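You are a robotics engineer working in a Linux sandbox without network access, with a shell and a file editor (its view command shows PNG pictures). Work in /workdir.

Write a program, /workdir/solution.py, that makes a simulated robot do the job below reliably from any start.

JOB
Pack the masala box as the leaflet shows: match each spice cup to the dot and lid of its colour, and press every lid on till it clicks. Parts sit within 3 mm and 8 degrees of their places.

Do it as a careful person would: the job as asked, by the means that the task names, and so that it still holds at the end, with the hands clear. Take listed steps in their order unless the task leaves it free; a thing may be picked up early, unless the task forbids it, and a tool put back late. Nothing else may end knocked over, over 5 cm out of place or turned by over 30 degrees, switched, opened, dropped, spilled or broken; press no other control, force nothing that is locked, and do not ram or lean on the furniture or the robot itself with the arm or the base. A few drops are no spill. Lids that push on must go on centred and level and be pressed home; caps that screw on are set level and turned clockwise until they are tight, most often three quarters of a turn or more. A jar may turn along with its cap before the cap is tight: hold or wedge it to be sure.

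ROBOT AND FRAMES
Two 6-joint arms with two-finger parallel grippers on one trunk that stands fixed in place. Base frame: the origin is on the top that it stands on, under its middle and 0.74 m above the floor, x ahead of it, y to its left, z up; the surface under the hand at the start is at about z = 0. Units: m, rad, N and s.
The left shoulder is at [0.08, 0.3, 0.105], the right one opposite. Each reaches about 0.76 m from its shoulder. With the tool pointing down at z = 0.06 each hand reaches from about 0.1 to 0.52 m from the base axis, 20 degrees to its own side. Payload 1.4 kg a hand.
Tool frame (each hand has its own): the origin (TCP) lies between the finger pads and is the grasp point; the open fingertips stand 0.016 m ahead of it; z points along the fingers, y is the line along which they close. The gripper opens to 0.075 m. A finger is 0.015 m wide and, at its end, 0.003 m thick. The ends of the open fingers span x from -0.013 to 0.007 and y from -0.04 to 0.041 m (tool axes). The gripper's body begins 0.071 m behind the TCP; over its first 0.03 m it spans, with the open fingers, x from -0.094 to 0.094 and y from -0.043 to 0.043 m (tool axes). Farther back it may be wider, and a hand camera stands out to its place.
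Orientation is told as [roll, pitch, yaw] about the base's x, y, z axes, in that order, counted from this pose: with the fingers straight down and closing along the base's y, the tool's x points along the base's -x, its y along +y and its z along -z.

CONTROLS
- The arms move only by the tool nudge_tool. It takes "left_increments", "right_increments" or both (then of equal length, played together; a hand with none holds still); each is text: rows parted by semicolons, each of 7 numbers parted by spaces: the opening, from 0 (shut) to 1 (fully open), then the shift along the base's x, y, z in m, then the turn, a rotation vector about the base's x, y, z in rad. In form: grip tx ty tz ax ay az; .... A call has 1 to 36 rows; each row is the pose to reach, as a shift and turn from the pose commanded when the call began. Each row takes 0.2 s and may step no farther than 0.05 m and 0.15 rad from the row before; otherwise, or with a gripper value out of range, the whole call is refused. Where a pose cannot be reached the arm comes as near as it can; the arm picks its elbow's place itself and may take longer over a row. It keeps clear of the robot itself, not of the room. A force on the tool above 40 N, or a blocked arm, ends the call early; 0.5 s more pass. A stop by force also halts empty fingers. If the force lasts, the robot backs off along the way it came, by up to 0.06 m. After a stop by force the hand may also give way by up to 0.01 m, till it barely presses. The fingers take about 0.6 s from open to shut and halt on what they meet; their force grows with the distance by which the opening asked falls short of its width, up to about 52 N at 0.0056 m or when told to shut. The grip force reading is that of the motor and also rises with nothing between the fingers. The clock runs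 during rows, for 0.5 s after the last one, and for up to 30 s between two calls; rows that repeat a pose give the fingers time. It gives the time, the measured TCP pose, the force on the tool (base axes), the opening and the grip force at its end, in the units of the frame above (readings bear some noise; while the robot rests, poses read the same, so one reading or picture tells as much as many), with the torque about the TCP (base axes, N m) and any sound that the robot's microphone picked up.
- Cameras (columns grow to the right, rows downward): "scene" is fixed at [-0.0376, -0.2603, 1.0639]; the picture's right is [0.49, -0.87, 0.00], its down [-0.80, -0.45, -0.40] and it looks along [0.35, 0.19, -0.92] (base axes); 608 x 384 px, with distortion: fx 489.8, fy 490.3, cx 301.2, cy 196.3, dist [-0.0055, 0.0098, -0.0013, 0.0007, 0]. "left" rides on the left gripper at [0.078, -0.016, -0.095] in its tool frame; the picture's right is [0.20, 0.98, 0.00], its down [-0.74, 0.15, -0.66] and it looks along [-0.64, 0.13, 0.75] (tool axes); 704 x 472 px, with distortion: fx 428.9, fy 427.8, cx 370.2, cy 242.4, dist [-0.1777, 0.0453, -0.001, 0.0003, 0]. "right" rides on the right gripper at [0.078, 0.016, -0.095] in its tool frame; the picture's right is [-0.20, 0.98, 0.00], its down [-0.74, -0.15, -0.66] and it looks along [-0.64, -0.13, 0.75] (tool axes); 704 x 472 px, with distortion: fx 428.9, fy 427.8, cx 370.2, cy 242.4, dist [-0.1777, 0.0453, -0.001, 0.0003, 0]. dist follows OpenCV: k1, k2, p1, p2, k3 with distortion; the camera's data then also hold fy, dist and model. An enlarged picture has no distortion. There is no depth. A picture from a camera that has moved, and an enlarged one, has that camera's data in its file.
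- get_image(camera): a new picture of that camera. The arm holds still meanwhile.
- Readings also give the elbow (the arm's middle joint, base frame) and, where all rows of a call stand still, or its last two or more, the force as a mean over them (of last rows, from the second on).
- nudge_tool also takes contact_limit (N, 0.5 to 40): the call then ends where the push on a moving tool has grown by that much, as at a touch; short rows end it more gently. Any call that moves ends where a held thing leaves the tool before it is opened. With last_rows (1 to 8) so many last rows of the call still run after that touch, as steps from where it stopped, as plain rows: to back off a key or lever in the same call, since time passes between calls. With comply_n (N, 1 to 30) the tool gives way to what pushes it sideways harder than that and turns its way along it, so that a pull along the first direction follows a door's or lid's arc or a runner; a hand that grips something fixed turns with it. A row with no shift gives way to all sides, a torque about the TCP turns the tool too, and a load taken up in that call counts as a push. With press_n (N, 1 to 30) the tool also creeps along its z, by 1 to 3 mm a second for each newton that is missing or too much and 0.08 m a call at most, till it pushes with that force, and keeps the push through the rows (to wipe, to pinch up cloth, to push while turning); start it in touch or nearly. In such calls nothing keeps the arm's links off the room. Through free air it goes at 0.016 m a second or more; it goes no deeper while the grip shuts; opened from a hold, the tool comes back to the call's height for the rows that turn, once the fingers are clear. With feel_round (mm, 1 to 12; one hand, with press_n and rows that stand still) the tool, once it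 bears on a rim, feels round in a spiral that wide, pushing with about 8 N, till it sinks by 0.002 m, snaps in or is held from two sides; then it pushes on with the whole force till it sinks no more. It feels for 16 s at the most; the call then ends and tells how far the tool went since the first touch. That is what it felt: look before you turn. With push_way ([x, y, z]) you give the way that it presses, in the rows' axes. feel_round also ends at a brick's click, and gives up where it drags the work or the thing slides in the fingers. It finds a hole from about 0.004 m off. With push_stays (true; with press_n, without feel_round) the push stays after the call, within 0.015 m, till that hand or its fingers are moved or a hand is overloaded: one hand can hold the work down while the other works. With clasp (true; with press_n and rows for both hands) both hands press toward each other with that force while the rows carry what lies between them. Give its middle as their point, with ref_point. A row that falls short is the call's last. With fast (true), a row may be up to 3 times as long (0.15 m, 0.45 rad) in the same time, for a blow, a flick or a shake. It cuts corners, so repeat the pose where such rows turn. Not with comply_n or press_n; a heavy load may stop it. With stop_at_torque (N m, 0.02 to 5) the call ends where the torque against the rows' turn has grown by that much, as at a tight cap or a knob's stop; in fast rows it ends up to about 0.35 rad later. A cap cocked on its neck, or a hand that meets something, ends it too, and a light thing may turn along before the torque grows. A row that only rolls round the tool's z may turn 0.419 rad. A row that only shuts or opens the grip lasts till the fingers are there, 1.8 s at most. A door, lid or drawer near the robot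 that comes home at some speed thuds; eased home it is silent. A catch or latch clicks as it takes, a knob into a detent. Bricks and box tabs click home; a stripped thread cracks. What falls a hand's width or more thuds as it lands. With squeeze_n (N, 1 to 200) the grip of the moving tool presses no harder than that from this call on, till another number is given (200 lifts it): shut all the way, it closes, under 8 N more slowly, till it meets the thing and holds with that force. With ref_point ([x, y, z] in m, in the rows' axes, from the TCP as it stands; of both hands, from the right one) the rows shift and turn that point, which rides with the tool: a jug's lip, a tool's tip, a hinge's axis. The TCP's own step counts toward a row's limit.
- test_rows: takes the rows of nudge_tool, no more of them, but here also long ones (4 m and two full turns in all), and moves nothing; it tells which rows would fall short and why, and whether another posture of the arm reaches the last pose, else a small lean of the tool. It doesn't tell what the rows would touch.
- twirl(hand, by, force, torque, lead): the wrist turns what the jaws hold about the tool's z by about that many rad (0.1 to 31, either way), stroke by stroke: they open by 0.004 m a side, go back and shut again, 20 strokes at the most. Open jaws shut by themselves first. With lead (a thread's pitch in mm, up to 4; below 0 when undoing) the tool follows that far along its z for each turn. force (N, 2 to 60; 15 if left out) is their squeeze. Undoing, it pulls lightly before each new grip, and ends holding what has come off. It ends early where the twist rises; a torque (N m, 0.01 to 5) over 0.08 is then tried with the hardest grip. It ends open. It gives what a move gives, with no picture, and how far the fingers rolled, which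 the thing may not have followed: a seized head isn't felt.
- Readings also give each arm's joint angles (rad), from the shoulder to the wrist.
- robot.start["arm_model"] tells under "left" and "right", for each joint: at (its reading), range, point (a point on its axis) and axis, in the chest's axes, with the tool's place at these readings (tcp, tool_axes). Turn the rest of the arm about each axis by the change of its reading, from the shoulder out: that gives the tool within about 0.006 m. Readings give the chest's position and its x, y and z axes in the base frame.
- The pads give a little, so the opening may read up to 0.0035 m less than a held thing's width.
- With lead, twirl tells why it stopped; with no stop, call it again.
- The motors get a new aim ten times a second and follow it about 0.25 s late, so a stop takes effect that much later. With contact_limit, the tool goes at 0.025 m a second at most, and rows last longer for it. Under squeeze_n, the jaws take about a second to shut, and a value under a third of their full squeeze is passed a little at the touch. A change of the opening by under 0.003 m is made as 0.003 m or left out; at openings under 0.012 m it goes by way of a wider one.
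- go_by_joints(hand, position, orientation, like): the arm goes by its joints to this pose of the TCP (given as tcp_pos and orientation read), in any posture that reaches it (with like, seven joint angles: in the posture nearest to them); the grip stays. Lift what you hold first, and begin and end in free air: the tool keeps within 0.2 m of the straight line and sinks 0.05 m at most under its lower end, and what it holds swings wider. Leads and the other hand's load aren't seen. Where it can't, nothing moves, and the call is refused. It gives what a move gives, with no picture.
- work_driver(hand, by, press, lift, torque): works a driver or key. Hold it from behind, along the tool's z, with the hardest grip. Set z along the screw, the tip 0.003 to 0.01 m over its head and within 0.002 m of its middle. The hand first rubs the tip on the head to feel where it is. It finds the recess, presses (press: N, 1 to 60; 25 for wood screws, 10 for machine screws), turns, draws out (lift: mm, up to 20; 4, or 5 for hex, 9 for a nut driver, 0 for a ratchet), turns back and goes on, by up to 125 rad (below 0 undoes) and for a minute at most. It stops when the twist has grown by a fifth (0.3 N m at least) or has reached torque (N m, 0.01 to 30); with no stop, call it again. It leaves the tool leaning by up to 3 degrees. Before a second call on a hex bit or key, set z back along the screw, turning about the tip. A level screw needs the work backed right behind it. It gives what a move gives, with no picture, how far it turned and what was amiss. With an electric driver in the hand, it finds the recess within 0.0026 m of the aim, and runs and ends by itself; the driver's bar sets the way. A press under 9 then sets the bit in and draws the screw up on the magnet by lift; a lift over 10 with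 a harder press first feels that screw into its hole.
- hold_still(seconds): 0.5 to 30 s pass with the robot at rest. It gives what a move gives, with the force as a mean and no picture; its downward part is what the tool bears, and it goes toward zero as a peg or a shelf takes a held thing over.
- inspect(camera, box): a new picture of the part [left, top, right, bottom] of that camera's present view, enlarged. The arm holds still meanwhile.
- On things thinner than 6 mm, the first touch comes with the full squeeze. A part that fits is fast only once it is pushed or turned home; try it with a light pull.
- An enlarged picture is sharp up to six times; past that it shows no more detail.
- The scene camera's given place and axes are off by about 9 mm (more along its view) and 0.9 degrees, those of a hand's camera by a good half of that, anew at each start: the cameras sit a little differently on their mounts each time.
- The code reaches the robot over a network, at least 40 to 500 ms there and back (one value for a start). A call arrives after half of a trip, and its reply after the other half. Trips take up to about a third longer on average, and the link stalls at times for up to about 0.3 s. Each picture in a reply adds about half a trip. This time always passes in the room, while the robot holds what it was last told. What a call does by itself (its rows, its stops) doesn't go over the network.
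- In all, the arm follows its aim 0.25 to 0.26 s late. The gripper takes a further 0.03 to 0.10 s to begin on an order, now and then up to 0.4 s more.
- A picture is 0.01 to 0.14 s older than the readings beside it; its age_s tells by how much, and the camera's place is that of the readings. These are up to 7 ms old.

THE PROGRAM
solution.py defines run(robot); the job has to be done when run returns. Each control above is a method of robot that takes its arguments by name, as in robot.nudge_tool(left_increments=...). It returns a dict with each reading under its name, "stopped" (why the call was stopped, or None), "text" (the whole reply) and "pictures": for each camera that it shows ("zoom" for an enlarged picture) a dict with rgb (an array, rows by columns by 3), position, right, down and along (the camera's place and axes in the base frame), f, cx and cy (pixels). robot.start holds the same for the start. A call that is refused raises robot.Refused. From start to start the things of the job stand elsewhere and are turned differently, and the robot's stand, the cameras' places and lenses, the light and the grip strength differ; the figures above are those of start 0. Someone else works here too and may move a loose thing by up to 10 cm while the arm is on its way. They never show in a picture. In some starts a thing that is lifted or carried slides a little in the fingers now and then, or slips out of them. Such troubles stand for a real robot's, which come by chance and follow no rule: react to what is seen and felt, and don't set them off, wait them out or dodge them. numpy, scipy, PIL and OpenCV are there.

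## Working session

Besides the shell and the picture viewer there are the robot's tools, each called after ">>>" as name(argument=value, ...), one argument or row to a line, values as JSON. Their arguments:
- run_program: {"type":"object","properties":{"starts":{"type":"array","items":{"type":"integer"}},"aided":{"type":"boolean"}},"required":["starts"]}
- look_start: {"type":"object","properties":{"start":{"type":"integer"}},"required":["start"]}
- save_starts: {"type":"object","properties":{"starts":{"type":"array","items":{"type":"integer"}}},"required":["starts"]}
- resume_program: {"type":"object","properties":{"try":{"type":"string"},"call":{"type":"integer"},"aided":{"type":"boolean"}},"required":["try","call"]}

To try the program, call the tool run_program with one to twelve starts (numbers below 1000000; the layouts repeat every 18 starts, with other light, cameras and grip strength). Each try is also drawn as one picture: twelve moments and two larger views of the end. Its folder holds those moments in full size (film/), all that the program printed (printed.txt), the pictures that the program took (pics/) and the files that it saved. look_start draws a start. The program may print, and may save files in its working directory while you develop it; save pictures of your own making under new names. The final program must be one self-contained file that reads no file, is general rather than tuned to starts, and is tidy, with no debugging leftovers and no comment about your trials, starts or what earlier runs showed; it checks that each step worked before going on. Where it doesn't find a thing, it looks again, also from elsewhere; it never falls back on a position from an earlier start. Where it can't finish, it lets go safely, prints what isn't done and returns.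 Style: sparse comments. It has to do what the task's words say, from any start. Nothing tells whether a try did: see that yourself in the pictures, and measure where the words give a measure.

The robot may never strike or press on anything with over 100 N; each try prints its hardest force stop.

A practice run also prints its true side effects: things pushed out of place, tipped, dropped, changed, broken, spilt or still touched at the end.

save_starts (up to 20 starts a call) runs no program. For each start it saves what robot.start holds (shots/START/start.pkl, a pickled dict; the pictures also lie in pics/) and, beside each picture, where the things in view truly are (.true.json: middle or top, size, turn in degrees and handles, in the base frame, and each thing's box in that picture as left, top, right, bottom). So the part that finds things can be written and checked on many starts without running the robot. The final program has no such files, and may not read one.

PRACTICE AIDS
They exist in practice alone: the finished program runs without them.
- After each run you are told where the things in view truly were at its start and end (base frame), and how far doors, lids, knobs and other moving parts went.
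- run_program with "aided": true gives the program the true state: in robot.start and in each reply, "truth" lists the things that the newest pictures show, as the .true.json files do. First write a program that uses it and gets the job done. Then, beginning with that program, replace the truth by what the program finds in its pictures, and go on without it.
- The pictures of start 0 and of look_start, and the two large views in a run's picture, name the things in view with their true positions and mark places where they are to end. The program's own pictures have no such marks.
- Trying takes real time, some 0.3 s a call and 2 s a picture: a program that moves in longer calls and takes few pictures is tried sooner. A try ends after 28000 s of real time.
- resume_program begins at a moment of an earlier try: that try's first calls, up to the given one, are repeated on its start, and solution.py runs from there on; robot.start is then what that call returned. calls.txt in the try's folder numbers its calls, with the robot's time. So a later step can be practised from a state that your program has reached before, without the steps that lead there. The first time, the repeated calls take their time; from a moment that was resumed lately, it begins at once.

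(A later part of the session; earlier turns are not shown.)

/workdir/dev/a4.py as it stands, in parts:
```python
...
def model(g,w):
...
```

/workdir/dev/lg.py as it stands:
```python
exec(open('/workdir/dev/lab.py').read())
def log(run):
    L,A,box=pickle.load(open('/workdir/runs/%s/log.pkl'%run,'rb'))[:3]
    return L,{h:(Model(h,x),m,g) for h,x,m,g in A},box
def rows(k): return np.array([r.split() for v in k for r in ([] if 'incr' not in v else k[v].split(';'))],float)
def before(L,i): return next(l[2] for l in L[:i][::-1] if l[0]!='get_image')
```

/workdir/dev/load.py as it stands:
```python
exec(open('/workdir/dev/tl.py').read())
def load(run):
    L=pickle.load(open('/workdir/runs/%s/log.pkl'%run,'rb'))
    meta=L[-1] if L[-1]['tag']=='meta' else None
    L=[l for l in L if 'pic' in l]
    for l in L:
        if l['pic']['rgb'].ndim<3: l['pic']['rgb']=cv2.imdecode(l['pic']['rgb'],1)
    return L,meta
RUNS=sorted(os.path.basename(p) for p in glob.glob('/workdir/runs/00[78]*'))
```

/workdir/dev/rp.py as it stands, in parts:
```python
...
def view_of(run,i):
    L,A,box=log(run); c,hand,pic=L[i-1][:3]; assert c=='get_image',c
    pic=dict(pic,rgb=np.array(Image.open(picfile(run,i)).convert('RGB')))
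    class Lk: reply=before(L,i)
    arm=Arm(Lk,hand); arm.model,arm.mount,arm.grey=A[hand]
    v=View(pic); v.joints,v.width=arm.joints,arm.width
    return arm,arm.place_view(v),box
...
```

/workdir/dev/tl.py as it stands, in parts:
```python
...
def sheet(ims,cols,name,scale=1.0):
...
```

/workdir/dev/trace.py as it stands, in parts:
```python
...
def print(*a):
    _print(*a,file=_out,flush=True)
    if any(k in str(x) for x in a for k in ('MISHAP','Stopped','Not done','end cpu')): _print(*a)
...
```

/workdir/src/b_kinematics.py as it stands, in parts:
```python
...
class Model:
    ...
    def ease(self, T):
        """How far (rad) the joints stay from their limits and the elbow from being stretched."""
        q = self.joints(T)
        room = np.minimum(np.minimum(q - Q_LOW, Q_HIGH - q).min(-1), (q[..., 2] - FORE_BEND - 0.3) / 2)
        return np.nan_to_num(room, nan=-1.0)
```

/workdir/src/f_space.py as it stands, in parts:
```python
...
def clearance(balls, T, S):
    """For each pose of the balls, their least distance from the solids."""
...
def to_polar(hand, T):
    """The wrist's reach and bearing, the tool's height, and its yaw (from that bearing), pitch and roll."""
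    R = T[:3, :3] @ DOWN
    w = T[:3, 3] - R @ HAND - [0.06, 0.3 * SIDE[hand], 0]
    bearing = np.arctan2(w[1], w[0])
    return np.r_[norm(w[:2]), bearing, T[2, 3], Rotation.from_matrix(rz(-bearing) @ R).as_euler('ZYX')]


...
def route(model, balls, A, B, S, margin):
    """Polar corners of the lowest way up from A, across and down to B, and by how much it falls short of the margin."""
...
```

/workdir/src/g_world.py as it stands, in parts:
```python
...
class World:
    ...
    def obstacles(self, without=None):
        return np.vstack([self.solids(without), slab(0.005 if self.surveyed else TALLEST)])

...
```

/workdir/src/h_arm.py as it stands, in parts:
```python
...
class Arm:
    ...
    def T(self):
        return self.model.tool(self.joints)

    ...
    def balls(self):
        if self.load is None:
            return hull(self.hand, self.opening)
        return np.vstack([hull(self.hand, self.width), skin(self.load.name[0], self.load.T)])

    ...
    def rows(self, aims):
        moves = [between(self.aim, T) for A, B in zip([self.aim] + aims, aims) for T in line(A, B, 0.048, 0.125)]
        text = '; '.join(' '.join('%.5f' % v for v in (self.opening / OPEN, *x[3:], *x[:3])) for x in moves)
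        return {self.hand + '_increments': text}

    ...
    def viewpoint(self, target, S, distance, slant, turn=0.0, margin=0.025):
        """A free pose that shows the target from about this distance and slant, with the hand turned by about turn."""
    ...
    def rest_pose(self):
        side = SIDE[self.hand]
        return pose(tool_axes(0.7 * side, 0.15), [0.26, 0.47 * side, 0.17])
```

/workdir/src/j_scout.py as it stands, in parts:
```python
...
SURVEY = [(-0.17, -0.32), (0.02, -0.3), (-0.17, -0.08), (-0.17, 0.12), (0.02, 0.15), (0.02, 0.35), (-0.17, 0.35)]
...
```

```bash
cd /workdir; cat src/k_job.py; cat dev/trace.py dev/rp.py dev/build.sh dev/ed.py
```

```text
# ---------------------------------------------------------------- the job

STEPS = [PARTS[:1], PARTS[1:7], PARTS[7:14], PARTS[14:15], PARTS[15:]]
MOST_LEAN = {'cup': 0.08, 'lid': 0.08, 'cover': 0.04, 'spoon': 0.13}


def levelled(T, height):
    """A pose without a lean too slight to be told, kept in place at this height."""
    lean = rot(unit(np.cross(UP, T[:3, 2])) * tilt(T))
    R = T[:3, :3] if tilt(T) > 0.06 else lean.T @ T[:3, :3]
    return pose(R, apply(T, height * UP) - height * R[:, 2])


def sits(found, name, box):
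    """Whether a fit shows a part in its place. Cups and the spoon have some play there."""
    off = inv(box @ shift(*place_of(name))) @ found.T
    gap = apply(off, 0.025 * UP) - 0.025 * UP
    return found.quality > 0.3 and norm(gap[:2]) < 0.004 and abs(gap[2]) < 0.003 and tilt(off) < MOST_LEAN[name[0]]


def title(name):
    return 'the ' + ('%s %s' % name[::-1] if name[1] else 'glass lid' if name[0] == 'cover' else name[0])


class Job(Scout):
    def __init__(self, robot):
        super().__init__(robot)
        self.tried, self.shunned = [], []
        self.origin, self.delivered = None, False

    def sight(self, name):
        """Brings a hand before a part and looks at it; returns the plan and the pose in which to grasp."""
        world, kind, grip = self.world, name[0], GRIPS[name[0]]
        for _ in range(4):
            plan = make_plan(world, self.arms, name, self.shunned)
            if plan.cost == np.inf:
                raise Mishap('no hand reaches it')
            arm, hold = plan.arm, grasp(kind, plan.yaw, plan.lean)
            planned = world.loose[name] @ hold
            self.tried = [(arm.hand, planned)]
            self.clear(arm)
            arm.opening = OPEN
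            arm.travel(planned @ LOOK, world.obstacles())
            found = world.observe(arm.snap(), 0.25, name)
            if found is None:
                raise Mishap('it is not where it was')
            world.expect(name, levelled(found.T, grip.height))
            T = world.loose[name] @ hold
            gap, room = between(planned, T), clearance(hull(arm.hand, grip.approach), T, world.obstacles(name))
            if norm(gap[3:]) < 0.012 and norm(gap[:3]) < 0.2 and room > 0.001 and arm.model.ease(T) > 0.01:
                return plan, T
        raise Mishap('its place stays uncertain')

    def take(self, name):
        plan, T = self.sight(name)
        arm, kind, grip = plan.arm, name[0], GRIPS[name[0]]
        before, after = T @ shift(0, 0, -0.02), lifted(T, first_lift(kind))
        if not arm.reaches([before, T, after]):
            raise Mishap('the robot is in its own way')
        arm.opening = grip.approach
        arm.glide(before)
        arm.glide(T, 0.007)
        if arm.settle(T, within=0.001) > 0.003:
            raise Mishap('the hand does not get there')
        arm.grip(0.0, squeeze_n=grip.squeeze)
        if abs(arm.width - grip.width) > 0.005:
            raise Mishap('the grasp missed')
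        arm.load = Load(name, inv(grasp(kind, 0, plan.lean)))
        self.origin = self.world.loose[name]
        self.world.forget(name)
        arm.glide(after, 0.008)
        self.see_load(arm, arm.snap())
        return plan

    def see_load(self, arm, view, others=NOTHING):
        name = arm.load.name
        found = match_held(view, shape_of(*name), arm.T, arm.T @ arm.load.T, GRIPS[name[0]].slide, others)
        if found.quality > 0.3:
            arm.load = arm.load._replace(T=inv(arm.T) @ found.T)
        return found

    def line_up(self, arm, spot=None):
        """Hovers the load over its place, or over a spot, and returns the tool's pose that sets it there."""
        world, name = self.world, arm.load.name
        hover = GRIPS[name[0]].hover if spot is None else first_lift(name[0])
        goal, yaw, close = world.goal(name) if spot is None else spot, 0.0, False

        def aim():
            excess = arm.lean[0] - np.clip(arm.lean[0], *STANDING)
            return goal @ pose(rz(yaw) @ ry(excess), 0) @ inv(arm.load.T)

        for _ in range(6):
            if close:
                arm.glide(lifted(aim(), hover), 0.01)
            else:
                (cost,), (yaw,) = (rate_place(world, arm, name, arm.lean[None]) if spot is None else
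                                   rate_spot(world, arm, name, arm.lean[None], spot))
                if cost == np.inf:
                    raise Mishap('it cannot be set there as it is held')
                arm.travel(lifted(aim(), hover), world.obstacles(), land=False)
            before, view = aim(), arm.snap()
            self.see_load(arm, view)
            if spot is None:
                box = self.see_box(view, arm.held())
                if box is None:
                    raise Mishap('the box is not where it was')
                goal = box @ shift(*place_of(name))
            elif not (close or name[0] == 'spoon' or world.still_free(view, spot, name, arm.held())):
                raise Mishap('the spot is taken')
            jump = between(before, aim())
            if close and norm(jump[3:]) < 0.003 and norm(jump[:3]) < 0.05:
                return aim()
            close = norm(jump[3:]) < 0.02 and norm(jump[:3]) < 0.1
        raise Mishap('it does not stay lined up')

    def let_go(self, arm):
        grip, arm.load = GRIPS[arm.load.name[0]], None
        arm.grip(grip.release)
        arm.glide(lifted(arm.T, 0.022), 0.008)

    def set_down(self, arm, spot):
        name = arm.load.name
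        arm.lower(lifted(self.line_up(arm, spot), -0.0005), 12)
        self.world.expect(name, spot)
        self.let_go(arm)

    def put_in(self, arm, T):
        """Takes the load the last of its way to the tool's pose T; returns whether it got there."""
        name, clicks = arm.load.name, self.link.clicks
        if name[0] in ('lid', 'cover'):
            for force in (28, 30):
                arm.press(force)
                if self.link.clicks > clicks:
                    return True
            return False
        if arm.lower(lifted(T, -0.0005), 12) > 0.004:
            return False
        if name[0] == 'cup':
            return True
        view = arm.snap()
        box = self.see_box(view, arm.held())
        return box is not None and sits(self.see_load(arm, view, solids(shape_of('box'), box)), name, box)

    def seat(self, arm):
        """Puts the load in its place, lets go and returns a picture of it."""
        name, grip = arm.load.name, GRIPS[arm.load.name[0]]
        for _ in range(3):
            T = self.line_up(arm)
            entry = lifted(T, grip.entry)
            arm.glide(entry, 0.008)
            if arm.settle(entry, arm.load.T[:3, 3], tries=4) < 0.002 and self.put_in(arm, T):
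                break
            arm.glide(lifted(T, grip.hover), 0.008)
        else:
            raise Mishap('it does not go in')
        self.delivered = True
        self.world.expect(name, self.world.goal(name))
        self.let_go(arm)
        arm.opening = OPEN
        arm.glide(arm.T @ shift(0, 0, -0.035))
        return arm.snap()

    def confirm(self, name, view):
        """Whether a part shows in its place, in this picture or else from another side."""
        world, p = self.world, self.world.goal(name)[:3, 3] + 0.02 * UP
        slide = (0.005, 0.005, 0.0003 if name[0] == 'spoon' else 0.005)
        for turn in (None, 0.0, 0.9, -0.9):
            view = view if turn is None else self.look_at(self.nearer(p), p, 0.22, 0.55, turn)
            box = self.see_box(view) if view else None
            if box is not None:
                found = fit(view, shape_of(*name), box @ shift(*place_of(name)), (0.1, 0.1, 0.02), slide,
                            (6, 4, 3, 2, 1.5, 1.2), world.solids(name))
                if sits(found, name, box):
                    return True
        return False

    def recover(self):
        """Frees the hands: what is still held is set down, and an empty hand backs off."""
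        for arm in self.out - {None}:
            if arm.load and not arm.holds():
                self.world.last_seen[arm.load.name] = np.r_[arm.T[:2, 3], BOARD]
                arm.load = None
            if arm.load is None and arm.opening == 0:
                arm.grip(min(OPEN, arm.width + 0.008))
            ups = [lifted(arm.T, h) for h in (0.04, 0.03, 0.02, 0.01)]
            if arm.T[2, 3] < 0.11:
                arm.glide(next((T for T in ups if arm.model.ease(T) > 0.02), arm.T @ LOOK), 0.008)
            if arm.load:
                self.see_load(arm, arm.snap())
                name = arm.load.name
                spots = [] if name[0] == 'spoon' else list(likely_spots(self.world, name, [arm], arm.T[:3, 3], 10))
                self.set_down(arm, min(spots, key=lambda s: rate_spot(self.world, arm, name, arm.lean[None], s)[0][0],
                                       default=self.origin))

    def pack(self, name):
        """Brings one part to its place, over a free spot if need be; returns what stands in the way, if anything."""
        self.shunned, self.delivered, trouble, clicks = [], False, None, self.link.clicks
        for _ in range(8):
            try:
                view = None
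                if trouble:
                    self.recover()
                    view = self.find_box_again()
                if not self.delivered:
                    if not self.find(name):
                        return 'it is nowhere to be seen'
                    plan = self.take(name)
                    if plan.spot is not None:
                        self.set_down(plan.arm, plan.spot)
                        trouble = None
                        continue
                    view = self.seat(plan.arm)
                if self.confirm(name, view):
                    self.world.packed.add(name)
                    self.world.forget(name)
                    return None
                self.delivered = self.link.clicks > clicks
                raise Mishap('it does not sit right')
            except Mishap as mishap:
                self.shunned += self.tried
                self.tried, trouble = [], str(mishap)
        return trouble or 'no hand brings it to its place'

    def persist(self, step):
        """Tries a step a few times; returns what stands in the way, if anything."""
        trouble = None
        for _ in range(3):
            try:
                self.recover()
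                return step()
            except Mishap as mishap:
                trouble = str(mishap)
        return trouble

    def pack_all(self):
        for step in STEPS:
            troubles = {}
            for name in step + step:
                if name not in self.world.packed:
                    troubles[name] = self.persist(lambda: self.pack(name))
            troubles = ['%s: %s' % (title(name), trouble) for name, trouble in troubles.items() if trouble]
            if troubles:
                return '; '.join(troubles)
        return None

    def run(self):
        trouble = self.persist(self.survey) or self.pack_all()
        if trouble:
            left = [title(name) for name in PARTS if not self.world or name not in self.world.packed]
            print('Not done: %s. Stopped because of %s.' % (', '.join(left), trouble))
        trouble = self.persist(self.clear)
        if trouble:
            print('Not done: the hands are not clear, as %s.' % trouble)


def run(robot):
    Job(robot).run()


# dev tracing
import time as _time, pickle as _pickle, functools as _ft
np.set_printoptions(precision=1,suppress=True,linewidth=200)
_LOG=[]; _ST=[]; _NP=[0]; _J=[None]
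def _mm(x): return np.round(np.asarray(x)*1e3,1)
def _clock(): return '%6.1f'%_J[0].link.reply['clock']
def _wrap(owner,name,after):
    f=getattr(owner,name) if isinstance(owner,type) else owner[name]
    def g(*a,**k):
        r=f(*a,**k); after(r,*a,**k); return r
    if isinstance(owner,type): setattr(owner,name,g)
    else: owner[name]=g
def _act(r,self,control,**k):
    _LOG.append((control,k,{a:b for a,b in r.items() if a!='pictures'}))
    h=[x for x in SIDE if x+'_increments' in k]
    ex=[l for l in r['text'].split('\n') if not l.startswith(('left_','right_','chest','clock','stop')) and 'joints allow' not in l]
    opt={a:b for a,b in k.items() if 'increments' not in a}
    if ex or r['stopped'] or opt:
        print(_clock(),'#%d'%len(_LOG),opt,r['stopped'],ex,*([np.array(r[h[0]+'_ft_force']),'w',_mm(r[h[0]+'_width']),r[h[0]+'_grasp_force']] if h else []))
def _pic(self,camera):
    R=self.robot.get_image(camera=camera); r=R['pictures'][camera]
    _LOG.append(('get_image',camera,dict(r,rgb=None),R.get('truth'))); _NP[0]+=1
    if R.get('truth') and _NOW[0] and _NOW[0][0]=='spoon':
        print('   truth',[(t['name'],t['centre'],t['yaw'],t['tilt'],t.get('foot_top_z')) for t in R['truth'] if t['name'] in ('spice spoon','masala box')])
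    return r
_wrap(Link,'act',_act); Link.picture=_pic
def _f(f): return 'q%.2f s%.2f p%.2f'%(f.quality,f.seen,f.proof)
_wrap(globals(),'calibrate',lambda r,*a:print(_clock(),'calibrate',len(a[1]),_mm(r[0][:3,3]),np.degrees(np.arctan2(r[0][1,0],r[0][0,0])).round(1),'%.1f'%r[1]))
_wrap(globals(),'make_plan',lambda p,w,arms,n,sh:print(_clock(),'PLAN',n,_mm(w.loose[n][:3,3]),'t%.0f'%np.degrees(tilt(w.loose[n])),'%.1f'%p.cost,p.arm.hand,np.degrees([*p.lean,p.yaw]).round(),None if p.spot is None else _mm(p.spot[:3,3])))
_F=[None]
def _keep(f,*a,**k): _F.append(f)
_wrap(globals(),'fit',_keep)
def _load(f,self,arm,view,*a):
    T=inv(arm.T)@f.T; g=apply(T,GRIPS[arm.load.name[0]].height*UP)-PAD
    print(_clock(),'#%d'%len(_LOG),'load',arm.load.name[0],_f(f),'pt',_mm(g),'lean',np.degrees(arm.lean),'w',_mm(arm.width))
_wrap(Job,'see_load',_load)
_sb=Scout.see_box
def _see_box(self,view,others=NOTHING):
    _ST.append(('box',len(_LOG),self.world.box,set(self.world.packed),dict(self.world.loose),others))
    old=self.world.box; del _F[:]; r=_sb(self,view,others); print(_clock(),'box',_f(max(_F,key=lambda f:f.quality)),len(_F),None if r is None else _mm(between(old,r))); return r
Scout.see_box=_see_box
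def _sits(r,f,name,box):
    off=inv(box@shift(*place_of(name)))@f.T
    print(_clock(),'#%d'%len(_LOG),'SITS' if r else 'NOTSIT',name,_f(f),_mm(apply(off,.025*UP)-.025*UP),'tilt',np.degrees(rotvec(off[:3,:3])))
_wrap(globals(),'sits',_sits)
_wrap(Arm,'lower',lambda r,*a:print(_clock(),'  lowered, left',_mm(r)))
class Mishap(Mishap):
    def __init__(self,m): super().__init__(m); print(_clock(),'#%d'%len(_LOG),'MISHAP',_NOW[0],m[:70])
_NOW=[None]; _pk=Job.pack
def _pack(self,name): _NOW[0]=name; return _pk(self,name)
Job.pack=_pack
_wrap(World,'observe',lambda f,self,v,reach,w=None:w and print(_clock(),'#%d'%len(_LOG),'observe',w,f and (_f(f),_mm(f.T[:3,3]).tolist(),round(np.degrees(tilt(f.T))))))
def _settle(r,self,T,point=np.zeros(3),within=0.0007,tries=3):
    print(_clock(),'#%d'%len(_LOG),'  settled',_mm(apply(self.T,point)-apply(T,point)),_mm(between(T,self.T)[:3]))
_wrap(Arm,'settle',_settle)
_wrap(Scout,'survey',lambda r,self:print(_clock(),'surveyed; missing',[n for n in PARTS if n not in self.world.loose],'cpu %.0f'%_time.process_time()))
import sys as _sys
_out=open('trace.txt','w'); _print=print
def print(*a):
    _print(*a,file=_out,flush=True)
    if any(k in str(x) for x in a for k in ('MISHAP','Stopped','Not done','end cpu')): _print(*a)
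def run(robot):
    _J[0]=job=Job(robot)
    try: job.run()
    finally:
        print(_clock(),'end cpu %.0f pics %d calls %d packed %d'%(_time.process_time(),_NP[0],len(_LOG),len(job.world.packed) if job.world else -1))
        _pickle.dump((_LOG,[(a.hand,a.model.x,a.mount,a.grey) for a in job.arms],job.world and job.world.box,_ST),open('log.pkl','wb'))
exec(open('/workdir/dev/lg.py').read())
from PIL import Image
np.set_printoptions(precision=2,suppress=True,linewidth=170)
def picfile(run,i):
    # i: 1-based number in the trace log
    L=log(run)[0]; n=sum(l[0]=='get_image' for l in L[:i])
    fs=sorted(f for f in glob.glob('/workdir/runs/%s/pics/*.png'%run) if not os.path.basename(f).startswith('000'))
    return fs[n-1]
def view_of(run,i):
    L,A,box=log(run); c,hand,pic=L[i-1][:3]; assert c=='get_image',c
    pic=dict(pic,rgb=np.array(Image.open(picfile(run,i)).convert('RGB')))
    class Lk: reply=before(L,i)
    arm=Arm(Lk,hand); arm.model,arm.mount,arm.grey=A[hand]
    v=View(pic); v.joints,v.width=arm.joints,arm.width
    return arm,arm.place_view(v),box
def draw(view,shape,T,others=NOTHING,im=None,k=2,col=None):
    im=cv2.resize(view.rgb,None,fx=k,fy=k,interpolation=cv2.INTER_CUBIC) if im is None else im
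    o=outline(view,shape,T,others)
    if len(o.pts)==0: return im
    gap,w=find_edges(view,o.px,o.normal,1.2,o.colour); sup=w*np.exp(-(gap/(1.5/o.trust**.25))**2)
    for p,s in zip(o.px,sup): cv2.circle(im,tuple(((p+.5)*k-.5).round().astype(int)),1,col or ((0,255,0) if s>.4 else (255,0,255)),-1)
    return im
def ff(f): return 'q%.2f s%.2f p%.2f'%(f.quality,f.seen,f.proof)
#!/bin/bash
# build.sh [extra dev files]: concatenates src into solution.py
cd /workdir; cat src/[a-z]_*.py "$@" > solution.py; python -c "import ast;ast.parse(open('solution.py').read())" && wc -l solution.py
def sub(path,old,new):
    s=open('/workdir/src/'+path).read(); assert s.count(old)==1,(path,s.count(old),old); open('/workdir/src/'+path,'w').write(s.replace(old,new))
def span(path,a,b,new):
    s=open('/workdir/src/'+path).read(); i=s.index(a); j=len(s) if b is None else s.index(b,i); open('/workdir/src/'+path,'w').write(s[:i]+new+s[j:])
```

```bash
cd /workdir; ls runs | tail -20; cat runs/017_start29/trace.txt; cat dev/lg.py; ls runs/017_start29 runs/017_start29/pics
```

```text
010_start0
011_start15
011_start2
011_start3
011_start8
012_start8
013_start0
013_start15
013_start2
013_start3
014_start0
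014_start3
015_start15
016_start0
017_start20
017_start21
017_start22
017_start26
017_start29
017_start30
  10.9 calibrate 3 [ 428.2 -175.1   12. ] -0.3 1.5
  16.3 calibrate 3 [ 427.6 -175.2   12. ] -0.4 1.5
  29.3 calibrate 6 [ 429.  -174.8   12. ] -0.3 1.6
  29.3 #18 MISHAP None there is no free way
  46.6 calibrate 3 [ 428.8 -174.6   12. ] -0.2 1.2
  52.1 calibrate 3 [ 428.5 -174.7   12. ] -0.2 1.2
  65.3 calibrate 6 [ 428.9 -174.4   12. ] -0.1 1.4
  65.3 #39 MISHAP None there is no free way
  65.3 #39 MISHAP None there is no free way
Not done: the yellow cup, the red cup, the green cup, the white cup, the black cup, the blue cup, the orange cup, the yellow lid, the red lid, the green lid, the white lid, the black lid, the blue lid, the orange lid, the glass lid, the spoon. Stopped because of there is no free way.
  65.3 #39 MISHAP None there is no free way
  65.3 #39 MISHAP None there is no free way
  65.3 #39 MISHAP None there is no free way
Not done: the hands are not clear, as there is no free way.
  65.3 end cpu 8 pics 17 calls 39 packed 0
exec(open('/workdir/dev/lab.py').read())
def log(run):
    L,A,box=pickle.load(open('/workdir/runs/%s/log.pkl'%run,'rb'))[:3]
    return L,{h:(Model(h,x),m,g) for h,x,m,g in A},box
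def rows(k): return np.array([r.split() for v in k for r in ([] if 'incr' not in v else k[v].split(';'))],float)
def before(L,i): return next(l[2] for l in L[:i][::-1] if l[0]!='get_image')
runs/017_start29:
calls.txt
film
film.png
log.pkl
pics
printed.txt
solution.py
trace.txt

runs/017_start29/pics:
000_left.json
000_left.png
000_right.json
000_right.png
000_scene.json
000_scene.png
004_left.json
004_left.png
006_left.json
006_left.png
008_left.json
008_left.png
011_left.json
011_left.png
013_left.json
013_left.png
017_right.json
017_right.png
020_right.json
020_right.png
022_right.json
022_right.png
026_scene.json
026_scene.png
030_left.json
030_left.png
032_left.json
032_left.png
034_left.json
034_left.png
037_left.json
037_left.png
039_left.json
039_left.png
043_right.json
043_right.png
046_right.json
046_right.png
048_right.json
048_right.png
```

```bash
cd /workdir; grep -n -E "PLAN|MISHAP|observe|surveyed|calibrate|NOTSIT" runs/017_start20/trace.txt | cut -c1-200
```

```text
1:  11.2 calibrate 3 [380.3 -17.9  12. ] 0.9 1.9
2:  19.1 calibrate 5 [379.9 -18.3  12. ] 0.3 1.9
3:  31.4 calibrate 8 [381.  -22.4  12. ] -0.0 1.8
4:  37.7 calibrate 9 [380.4 -22.6  12. ] -0.1 1.8
5:  37.7 surveyed; missing [('cup', 'blue'), ('lid', 'blue'), ('spoon', None)] cpu 26
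6:  37.7 PLAN ('cup', 'yellow') [451.8 134.2   8.5] t2 0.2 left [13.  0. -3.] None
7:  64.2 #27 observe ('cup', 'yellow') ('q0.73 s0.96 p0.72', [450.3, 127.9, 10.9], 0)
20:  91.2 PLAN ('cup', 'red') [343.  383.5  10. ] t23 1.1 left [20.  0. 34.] None
21:  95.2 #51 observe ('cup', 'red') ('q0.72 s0.99 p0.79', [342.7, 384.3, 8.9], 23)
34: 125.5 PLAN ('cup', 'green') [433.1 218.   11.6] t0 1.4 left [26.  0. -2.] None
35: 128.8 #77 observe ('cup', 'green') ('q0.62 s1.00 p0.62', [433.0, 217.2, 11.6], 0)
48: 156.1 PLAN ('cup', 'white') [363.  135.6  11.8] t2 1.0 right [26.  0. 55.] None
49: 166.7 #104 observe ('cup', 'white') ('q0.58 s1.00 p0.53', [363.5, 134.3, 11.7], 1)
62: 192.3 PLAN ('cup', 'black') [474.1 301.5  10.5] t2 1.0 left [ 20.   0. -50.] None
63: 200.2 #127 observe ('cup', 'black') ('q0.59 s1.00 p0.47', [473.1, 299.4, 11.0], 0)
76: 232.3 #151 observe ('cup', 'blue') None
77: 235.6 #153 observe ('cup', 'blue') None
78: 239.1 #155 observe ('cup', 'blue') ('q0.58 s0.41 p0.16', [311.1, -48.5, 21.6], 15)
79: 239.1 PLAN ('cup', 'blue') [311.1 -48.5  21.6] t15 0.7 left [ 13.   0. -66.] None
80: 250.4 #159 observe ('cup', 'blue') None
81: 250.4 #159 MISHAP ('cup', 'blue') it is not where it was
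83: 262.1 #165 observe ('cup', 'blue') None
84: 266.4 #167 observe ('cup', 'blue') None
85: 271.5 #169 observe ('cup', 'blue') None
86: 275.8 #171 observe ('cup', 'blue') None
87: 279.1 #173 observe ('cup', 'blue') ('q0.51 s0.51 p0.09', [305.1, -49.3, 21.0], 13)
88: 279.1 PLAN ('cup', 'blue') [305.1 -49.3  21. ] t13 0.9 left [ 13.   0. -95.] None
89: 292.5 #178 observe ('cup', 'blue') None
90: 292.5 #178 MISHAP ('cup', 'blue') it is not where it was
92: 305.5 #185 observe ('cup', 'blue') None
93: 310.0 #187 observe ('cup', 'blue') None
94: 315.2 #189 observe ('cup', 'blue') None
95: 320.0 #191 observe ('cup', 'blue') None
96: 323.5 #193 observe ('cup', 'blue') ('q0.54 s0.50 p0.12', [306.3, -49.2, 21.0], 13)
97: 323.5 PLAN ('cup', 'blue') [306.3 -49.2  21. ] t13 1.0 right [20.  0. 85.] None
98: 327.9 #195 observe ('cup', 'blue') None
99: 327.9 #195 MISHAP ('cup', 'blue') it is not where it was
101: 335.3 #200 observe ('cup', 'blue') None
102: 339.9 #202 observe ('cup', 'blue') None
103: 345.5 #204 observe ('cup', 'blue') None
104: 350.2 #206 observe ('cup', 'blue') None
105: 353.8 #208 observe ('cup', 'blue') ('q0.44 s0.64 p0.07', [300.1, -50.7, 20.0], 12)
106: 353.8 PLAN ('cup', 'blue') [300.1 -50.7  20. ] t12 0.7 left [ 13.   0. -45.] None
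107: 366.1 #212 observe ('cup', 'blue') None
108: 366.1 #212 MISHAP ('cup', 'blue') it is not where it was
110: 377.9 #218 observe ('cup', 'blue') None
111: 382.6 #220 observe ('cup', 'blue') None
112: 388.2 #222 observe ('cup', 'blue') None
113: 393.8 #224 observe ('cup', 'blue') None
114: 397.8 #226 observe ('cup', 'blue') ('q0.53 s0.53 p0.11', [306.2, -48.8, 21.0], 14)
115: 397.8 PLAN ('cup', 'blue') [306.2 -48.8  21. ] t14 1.3 right [ 20.   0. 115.] None
116: 403.0 #228 observe ('cup', 'blue') None
117: 403.0 #228 MISHAP ('cup', 'blue') it is not where it was
119: 410.1 #233 observe ('cup', 'blue') None
120: 415.6 #235 observe ('cup', 'blue') None
121: 421.3 #237 observe ('cup', 'blue') None
122: 426.6 #239 observe ('cup', 'blue') None
123: 430.9 #241 observe ('cup', 'blue') ('q0.45 s0.64 p0.08', [300.9, -49.2, 18.9], 10)
124: 430.9 PLAN ('cup', 'blue') [300.9 -49.2  18.9] t10 2.3 left [   5.    0. -115.] None
125: 446.6 #246 observe ('cup', 'blue') None
126: 446.6 #246 MISHAP ('cup', 'blue') it is not where it was
128: 461.1 #253 observe ('cup', 'blue') None
129: 466.7 #255 observe ('cup', 'blue') None
130: 472.8 #257 observe ('cup', 'blue') None
131: 479.2 #259 observe ('cup', 'blue') None
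132: 483.9 #261 observe ('cup', 'blue') ('q0.54 s0.50 p0.12', [306.5, -49.4, 21.0], 13)
133: 483.9 PLAN ('cup', 'blue') [306.5 -49.4  21. ] t13 2.3 left [ 32.   0. -45.] None
134: 497.2 #265 observe ('cup', 'blue') None
135: 497.2 #265 MISHAP ('cup', 'blue') it is not where it was
137: 508.1 #271 observe ('cup', 'blue') None
138: 513.8 #273 observe ('cup', 'blue') None
139: 519.6 #275 observe ('cup', 'blue') None
140: 525.4 #277 observe ('cup', 'blue') None
141: 530.2 #279 observe ('cup', 'blue') ('q0.45 s0.64 p0.09', [301.0, -50.8, 19.7], 12)
142: 530.2 PLAN ('cup', 'blue') [301.  -50.8  19.7] t12 2.8 right [32.  0. 66.] None
143: 536.2 #281 observe ('cup', 'blue') None
144: 536.2 #281 MISHAP ('cup', 'blue') it is not where it was
145: 541.3 PLAN ('cup', 'orange') [251.4 249.   16.3] t2 0.8 left [13.  0. -5.] None
146: 548.3 #285 observe ('cup', 'orange') ('q0.63 s1.00 p0.57', [252.4, 256.7, 12.0], 0)
159: 581.6 #307 observe ('cup', 'blue') None
160: 586.2 #309 observe ('cup', 'blue') None
161: 592.0 #311 observe ('cup', 'blue') None
162: 597.5 #313 observe ('cup', 'blue') None
163: 601.2 #315 observe ('cup', 'blue') ('q0.55 s0.42 p0.16', [307.9, -48.4, 21.4], 14)
164: 601.2 PLAN ('cup', 'blue') [307.9 -48.4  21.4] t14 3.9 left [ 13.   0. -46.] None
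165: 613.8 #319 observe ('cup', 'blue') None
166: 613.8 #319 MISHAP ('cup', 'blue') it is not where it was
168: 626.1 #325 observe ('cup', 'blue') None
169: 630.5 #327 observe ('cup', 'blue') None
170: 636.2 #329 observe ('cup', 'blue') None
171: 641.1 #331 observe ('cup', 'blue') None
172: 644.9 #333 observe ('cup', 'blue') ('q0.44 s0.39 p0.10', [312.2, -46.4, 21.5], 17)
173: 644.9 PLAN ('cup', 'blue') [312.2 -46.4  21.5] t17 4.7 right [ 32.   0. 123.] None
174: 650.6 #335 observe ('cup', 'blue') None
175: 650.6 #335 MISHAP ('cup', 'blue') it is not where it was
177: 659.6 #340 observe ('cup', 'blue') None
178: 663.9 #342 observe ('cup', 'blue') None
179: 669.6 #344 observe ('cup', 'blue') None
180: 674.5 #346 observe ('cup', 'blue') None
181: 678.3 #348 observe ('cup', 'blue') None
182: 690.3 #352 observe ('cup', 'blue') ('q0.47 s0.92 p0.30', [167.3, 242.3, 9.7], 23)
183: 690.3 PLAN ('cup', 'blue') [167.3 242.3   9.7] t23 7.0 left [-20.   0.   4.] [116.5  77.6   0. ]
184: 696.0 #354 observe ('cup', 'blue') ('q0.67 s1.00 p0.72', [172.2, 240.2, 13.5], 33)
185: 696.0 PLAN ('cup', 'blue') [172.2 240.2  13.5] t33 9.3 left [-45.   0.   7.] [276.5 192.6  12. ]
186: 699.2 #356 observe ('cup', 'blue') ('q0.50 s1.00 p0.40', [165.9, 237.8, 12.3], 23)
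187: 699.2 PLAN ('cup', 'blue') [165.9 237.8  12.3] t23 6.6 right [ 52.   0. 128.] [116.5  77.6   0. ]
188: 710.7 #360 observe ('cup', 'blue') ('q0.71 s0.97 p0.64', [171.0, 237.1, 9.7], 28)
197: 730.1 PLAN ('cup', 'blue') [116.5  77.6   0. ] t0 2.2 right [ 5.  0. 81.] None
198: 733.1 #376 observe ('cup', 'blue') ('q0.70 s0.81 p0.58', [117.0, 88.4, 0.4], 1)
211: 758.7 PLAN ('lid', 'yellow') [186.7 -14.6  12.4] t0 1.2 left [ 13.   0. -68.] None
212: 770.6 #400 observe ('lid', 'yellow') ('q0.72 s1.00 p0.93', [186.5, -13.8, 11.7], 0)
224: 796.4 PLAN ('lid', 'red') [171.7 159.4  12.6] t0 1.2 right [13.  0. 76.] None
225: 806.7 #424 observe ('lid', 'red') ('q0.74 s1.00 p0.95', [173.9, 157.5, 12.2], 0)
237: 836.4 #445 observe ('lid', 'green') None
238: 839.1 #447 observe ('lid', 'green') None
239: 843.2 #449 observe ('lid', 'green') None
240: 847.1 #451 observe ('lid', 'green') None
241: 849.4 #453 observe ('lid', 'green') None
242: 852.1 #455 observe ('lid', 'green') None
243: 858.7 #458 observe ('lid', 'green') ('q0.60 s0.72 p0.36', [452.1, -40.7, 19.9], 1)
244: 858.7 PLAN ('lid', 'green') [452.1 -40.7  19.9] t1 inf left [ -45.    0. -151.] None
245: 858.7 #458 MISHAP ('lid', 'green') no hand reaches it
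247: 862.0 PLAN ('lid', 'green') [452.1 -40.7  19.9] t1 inf left [ -45.    0. -151.] None
248: 862.0 #460 MISHAP ('lid', 'green') no hand reaches it
250: 863.3 PLAN ('lid', 'green') [452.1 -40.7  19.9] t1 inf left [ -45.    0. -151.] None
251: 863.3 #462 MISHAP ('lid', 'green') no hand reaches it
253: 864.5 PLAN ('lid', 'green') [452.1 -40.7  19.9] t1 inf left [ -45.    0. -151.] None
254: 864.5 #464 MISHAP ('lid', 'green') no hand reaches it
256: 865.7 PLAN ('lid', 'green') [452.1 -40.7  19.9] t1 inf left [ -45.    0. -151.] None
257: 865.7 #466 MISHAP ('lid', 'green') no hand reaches it
259: 867.0 PLAN ('lid', 'green') [452.1 -40.7  19.9] t1 inf left [ -45.    0. -151.] None
260: 867.0 #468 MISHAP ('lid', 'green') no hand reaches it
262: 868.2 PLAN ('lid', 'green') [452.1 -40.7  19.9] t1 inf left [ -45.    0. -151.] None
263: 868.2 #470 MISHAP ('lid', 'green') no hand reaches it
265: 869.5 PLAN ('lid', 'green') [452.1 -40.7  19.9] t1 inf left [ -45.    0. -151.] None
266: 869.5 #472 MISHAP ('lid', 'green') no hand reaches it
267: 869.5 PLAN ('lid', 'white') [ 189.8 -312.7   13.1] t1 4.8 right [20.  0. 74.] None
268: 873.6 #474 observe ('lid', 'white') ('q0.68 s1.00 p0.71', [190.2, -313.5, 12.7], 1)
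269: 873.6 #474 MISHAP ('lid', 'white') the robot is in its own way
271: 879.5 PLAN ('lid', 'white') [ 190.2 -313.7   12.7] t0 4.5 right [ 5.  0. 54.] [221.5 -22.4  12. ]
272: 883.1 #479 observe ('lid', 'white') ('q0.69 s1.00 p0.72', [189.8, -313.4, 12.8], 0)
280: 900.7 PLAN ('lid', 'white') [221.5 -22.4  12. ] t0 1.5 left [ 13.   0. -63.] None
281: 909.1 #494 observe ('lid', 'white') ('q0.64 s1.00 p0.66', [221.8, -20.0, 11.8], 0)
293: 934.3 PLAN ('lid', 'black') [ 215.6 -110.2   12.4] t0 1.2 left [ 13.   0. -69.] None
294: 937.3 #514 observe ('lid', 'black') ('q0.58 s1.00 p0.63', [214.8, -111.0, 13.0], 0)
306: 967.0 PLAN ('lid', 'blue') [190.4 361.9  11.6] t16 1.4 left [ 13.   0. -16.] None
307: 972.5 #539 observe ('lid', 'blue') ('q0.72 s0.89 p0.75', [190.4, 362.5, 12.0], 16)
319: 997.5 PLAN ('lid', 'orange') [215.3  67.3  12.1] t0 1.2 left [ 13.   0. -56.] None
320: 999.4 #558 observe ('lid', 'orange') ('q0.65 s1.00 p0.75', [214.5, 66.5, 12.1], 0)
332:1026.2 PLAN ('lid', 'green') [ 161.4 -212.4   10.8] t19 3.2 right [-8.  0. -2.] None
333:1034.2 #582 observe ('lid', 'green') ('q0.76 s0.82 p0.74', [160.6, -212.5, 9.3], 18)
345:1058.7 PLAN ('cover', None) [ 377.8 -302.4   12. ] t0 0.1 right [13.  0. -0.] None
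346:1065.2 #602 observe ('cover', None) ('q0.64 s0.61 p1.86', [377.6, -301.8, 12.0], 0)
358:1091.2 PLAN ('spoon', None) [ 219.7 -381.1   11.3] t0 0.5 right [12.  0.  0.] None
359:1095.0 #625 observe ('spoon', None) ('q0.56 s0.82 p0.28', [219.9, -379.9, 11.5], 1)
```

```bash
cd /workdir; cat dev/lab.py dev/tl.py | head -60; cat > tmp/a.py <<'E'
exec(open('/workdir/dev/rp.py').read())
run='017_start20'
L=log(run)[0]
ids=[i+1 for i,l in enumerate(L[:25]) if l[0]=='get_image']
print(ids)
ims=[]
for i in ids:
    arm,v,box=view_of(run,i)
    im=v.rgb.copy(); cv2.putText(im,'%d %s'%(i,arm.hand),(10,30),0,1,(255,0,255),2); ims.append(im)
    print(i,arm.hand,arm.T[:3,3])
sheet(ims,4,'s',0.6)
E
python tmp/a.py
```

```text
# camera pose of every picture from the upright things and the box dots
exec(open('/workdir/dev/load.py').read())
for f in sorted(glob.glob('/workdir/src/[a-z]_*.py')): exec(compile(open(f).read(),f,'exec'))
NAME=dict(turmeric='yellow',chilli='red',fennel='green',salt='white',mustard='black',cumin='blue',coriander='orange')
def things(run):
    st=int(run.split('start')[1]); out={}
    L,m=load(run); lids=[]
    for t in m['things']:
        n=t['name']
        if n.endswith(' cup'): out['cup',NAME[n.split()[0]]]=t
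        elif n=='masala box lid': out['cover',None]=t
        elif n=='spice spoon': out['spoon',None]=t
    full=max([l['truth'] for l in L],key=lambda T:sum(t['name']=='spice cup lid' for t in T))
    lids=[t for t in full if t['name']=='spice cup lid']
    if len(lids)<7:
        import functools
        al=[t for t in m['things'] if t['name']=='spice cup lid']; key=lambda t:tuple(t['centre']); before=set()
        for l in L+[{'truth':json.load(open(f))} for f in []]:
            s=[key(t) for t in l['truth'] if t['name']=='spice cup lid']
            before|={(a,b) for i,a in enumerate(s) for b in s[i+1:]}
        lids=sorted(al,key=lambda t:sum((key(o),key(t)) in before for o in al)-sum((key(t),key(o)) in before for o in al))
        print(run,'sorted lids',len(lids))
    for c,t in zip(COLOURS,lids): out['lid',c]=t
    return L,m,out
import sys,os,pickle,glob,json
exec(open('/workdir/dev/kin.py').read()); exec(open('/workdir/dev/cam.py').read())
from scipy.optimize import least_squares
np.set_printoptions(precision=4,suppress=True,linewidth=170)
def sheet(ims,cols,name,scale=1.0):
    ims=[cv2.resize(np.ascontiguousarray(i[...,::-1]),None,fx=scale,fy=scale,interpolation=cv2.INTER_AREA if scale<1 else cv2.INTER_CUBIC) for i in ims]
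    h=max(i.shape[0] for i in ims);w=max(i.shape[1] for i in ims)
    rows=(len(ims)+cols-1)//cols
    S=np.zeros((rows*h,cols*w,3),np.uint8)
    for k,i in enumerate(ims):
        S[k//cols*h:k//cols*h+i.shape[0],k%cols*w:k%cols*w+i.shape[1]]=i
    cv2.imwrite('/workdir/tmp/'+name+'.png',S)
[3, 5, 7, 9, 11, 13, 16, 18, 20, 22, 24]
3 left [0.38 0.13 0.16]
5 left [0.3  0.06 0.17]
7 left [ 0.27 -0.03  0.16]
9 left [0.15 0.15 0.15]
11 left [0.28 0.17 0.18]
13 left [0.28 0.29 0.18]
16 right [0.24 0.01 0.16]
18 right [ 0.28 -0.08  0.17]
20 right [ 0.38 -0.15  0.16]
22 right [ 0.16 -0.16  0.15]
24 right [ 0.27 -0.3   0.17]
```

View /workdir/tmp/s.png

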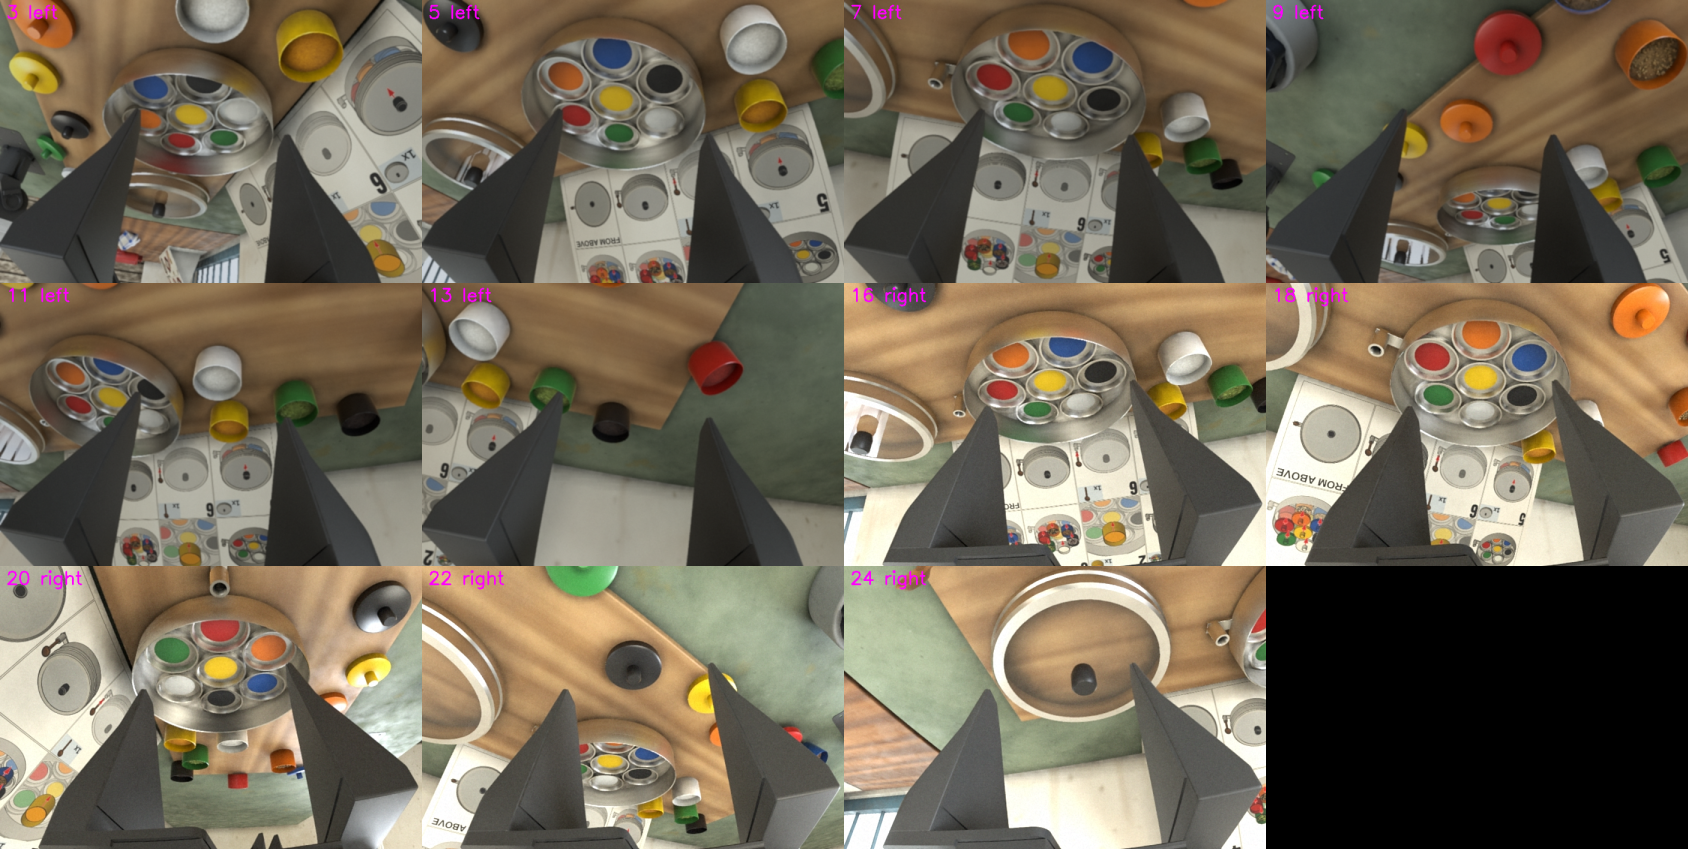

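```bash
cd /workdir; cat > tmp/a.py <<'E'
exec(open('/workdir/dev/rp.py').read())
run='017_start29'
L,A,box=log(run)
for i,l in enumerate(L):
    if l[0]!='get_image': print(i+1,l[0],list(l[1])[0],len(rows(l[1])),np.array(l[2]['left_tcp_pos']),np.array(l[2]['right_tcp_pos']),np.array(l[2]['right_orientation']),np.array(l[2]['right_joint angles']))
class Lk: reply=before(L,39)
arm=Arm(Lk,'right'); arm.model,arm.mount,arm.grey=A['right']
w=World(box); S=w.obstacles()
print(arm.model.ease(arm.T),clearance(arm.balls(),arm.T,S),to_polar('right',arm.T))
for d in SURVEY[:3]:
    T=arm.viewpoint(box[:3,3]+[*d,0],S,.33,.45)
    if T is None: print(d,None); continue
    print(d,to_polar('right',T),route(arm.model,arm.balls(),arm.T,T,S,.022))
print(route(arm.model,arm.balls(),arm.T,arm.rest_pose(),S,.022))
E
python tmp/a.py
```

```text
1 nudge_tool right_increments 9 [0.4  0.3  0.13] [ 0.26 -0.47  0.17] [-0.01 -0.15 -0.7 ] [-0.7   0.    0.    1.64  1.35  1.58 -0.  ]
2 nudge_tool left_increments 18 [0.43 0.05 0.16] [ 0.26 -0.47  0.17] [-0.01 -0.15 -0.7 ] [-0.7   0.    0.    1.64  1.35  1.58  0.  ]
4 nudge_tool left_increments 7 [ 0.29 -0.03  0.19] [ 0.26 -0.47  0.17] [-0.01 -0.15 -0.7 ] [-0.7   0.    0.    1.64  1.35  1.58 -0.  ]
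6 nudge_tool left_increments 5 [ 0.22 -0.11  0.17] [ 0.26 -0.47  0.17] [-0.01 -0.15 -0.7 ] [-0.7   0.    0.    1.64  1.35  1.58 -0.  ]
8 nudge_tool left_increments 10 [0.33 0.2  0.17] [ 0.26 -0.47  0.17] [-0.01 -0.15 -0.7 ] [-0.7   0.    0.    1.64  1.35  1.58 -0.  ]
10 nudge_tool left_increments 5 [0.2  0.16 0.15] [ 0.26 -0.47  0.17] [-0.01 -0.16 -0.7 ] [-0.7   0.    0.    1.64  1.35  1.58 -0.  ]
12 nudge_tool left_increments 10 [0.25 0.47 0.17] [ 0.26 -0.47  0.17] [-0.01 -0.16 -0.7 ] [-0.7   0.    0.    1.64  1.35  1.58 -0.  ]
13 nudge_tool right_increments 11 [0.25 0.48 0.17] [ 0.33 -0.11  0.17] [ 0.02 -0.2  -0.42] [0.59 0.21 0.   1.4  1.42 1.73 1.01]
15 nudge_tool right_increments 7 [0.25 0.48 0.17] [ 0.31 -0.2   0.17] [-0.   -0.21  0.32] [ 0.39 -0.02  0.    1.65  1.3   1.59  0.07]
17 nudge_tool right_increments 17 [0.25 0.48 0.17] [ 0.43 -0.21  0.15] [-0.    0.19  2.07] [ 0.44  0.38  0.    1.31  1.43  1.76 -1.63]
19 nudge_tool right_increments 18 [0.25 0.48 0.17] [ 0.31 -0.41  0.16] [-0.01 -0.04  0.17] [-0.35  0.14  0.    1.52  1.44  1.56 -0.51]
20 nudge_tool right_increments 8 [0.25 0.48 0.17] [ 0.26 -0.47  0.17] [-0.01 -0.15 -0.7 ] [-0.7   0.01  0.    1.63  1.35  1.58 -0.  ]
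22 nudge_tool left_increments 18 [0.45 0.16 0.16] [ 0.26 -0.47  0.17] [-0.01 -0.15 -0.7 ] [-0.7   0.01  0.    1.63  1.35  1.58 -0.  ]
23 nudge_tool left_increments 4 [0.43 0.05 0.16] [ 0.26 -0.47  0.17] [-0.01 -0.15 -0.7 ] [-0.7   0.01  0.    1.63  1.35  1.58 -0.  ]
25 nudge_tool left_increments 7 [ 0.29 -0.03  0.18] [ 0.26 -0.47  0.17] [-0.01 -0.15 -0.7 ] [-0.7   0.01  0.    1.63  1.35  1.58 -0.  ]
27 nudge_tool left_increments 5 [ 0.22 -0.11  0.16] [ 0.26 -0.47  0.17] [-0.01 -0.15 -0.7 ] [-0.7   0.01  0.    1.63  1.35  1.58 -0.  ]
29 nudge_tool left_increments 10 [0.33 0.2  0.17] [ 0.26 -0.47  0.17] [-0.01 -0.16 -0.7 ] [-0.7   0.01  0.    1.63  1.35  1.58 -0.  ]
31 nudge_tool left_increments 5 [0.2  0.16 0.15] [ 0.26 -0.47  0.17] [-0.01 -0.16 -0.7 ] [-0.7   0.01  0.    1.63  1.35  1.58 -0.  ]
33 nudge_tool left_increments 10 [0.25 0.48 0.17] [ 0.26 -0.47  0.17] [-0.01 -0.16 -0.7 ] [-0.7   0.01  0.    1.63  1.35  1.58 -0.  ]
34 nudge_tool right_increments 11 [0.25 0.48 0.17] [ 0.32 -0.11  0.17] [ 0.02 -0.2  -0.43] [0.59 0.2  0.   1.41 1.42 1.73 1.01]
36 nudge_tool right_increments 7 [0.25 0.48 0.17] [ 0.31 -0.2   0.17] [ 0.   -0.21  0.32] [ 0.37 -0.02  0.    1.65  1.31  1.58  0.05]
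38 nudge_tool right_increments 17 [0.25 0.48 0.17] [ 0.43 -0.19  0.15] [-0.    0.29  2.07] [ 0.52  0.4   0.    1.3   1.44  1.86 -1.55]
0.0939753694598815 0.03285460176200997 [0.37 0.52 0.16 1.55 0.29 0.  ]
(-0.17, -0.32) [ 0.13 -0.67  0.16 -0.11 -0.3   0.  ] ([array([0.37, 0.52, 0.16, 1.55, 0.29, 0.  ]), array([0.37, 0.52, 0.16, 1.55, 0.29, 0.  ]), array([ 0.13, -0.67,  0.16, -0.11, -0.3 ,  0.  ]), array([ 0.13, -0.67,  0.16, -0.11, -0.3 ,  0.  ])], np.float64(0.0))
(0.02, -0.3) [ 0.31 -0.38  0.18 -0.05 -0.2  -0.  ] ([array([0.37, 0.52, 0.16, 1.55, 0.29, 0.  ]), array([0.37, 0.52, 0.16, 1.55, 0.29, 0.  ]), array([ 0.31, -0.38,  0.18, -0.05, -0.2 , -0.  ]), array([ 0.31, -0.38,  0.18, -0.05, -0.2 , -0.  ])], np.float64(1.0))
(-0.17, -0.08) None
([array([0.37, 0.52, 0.16, 1.55, 0.29, 0.  ]), array([0.37, 0.52, 0.16, 1.55, 0.29, 0.  ]), array([ 0.28, -0.7 ,  0.17,  0.  , -0.15, -0.  ]), array([ 0.28, -0.7 ,  0.17,  0.  , -0.15, -0.  ])], np.float64(1.0))
```

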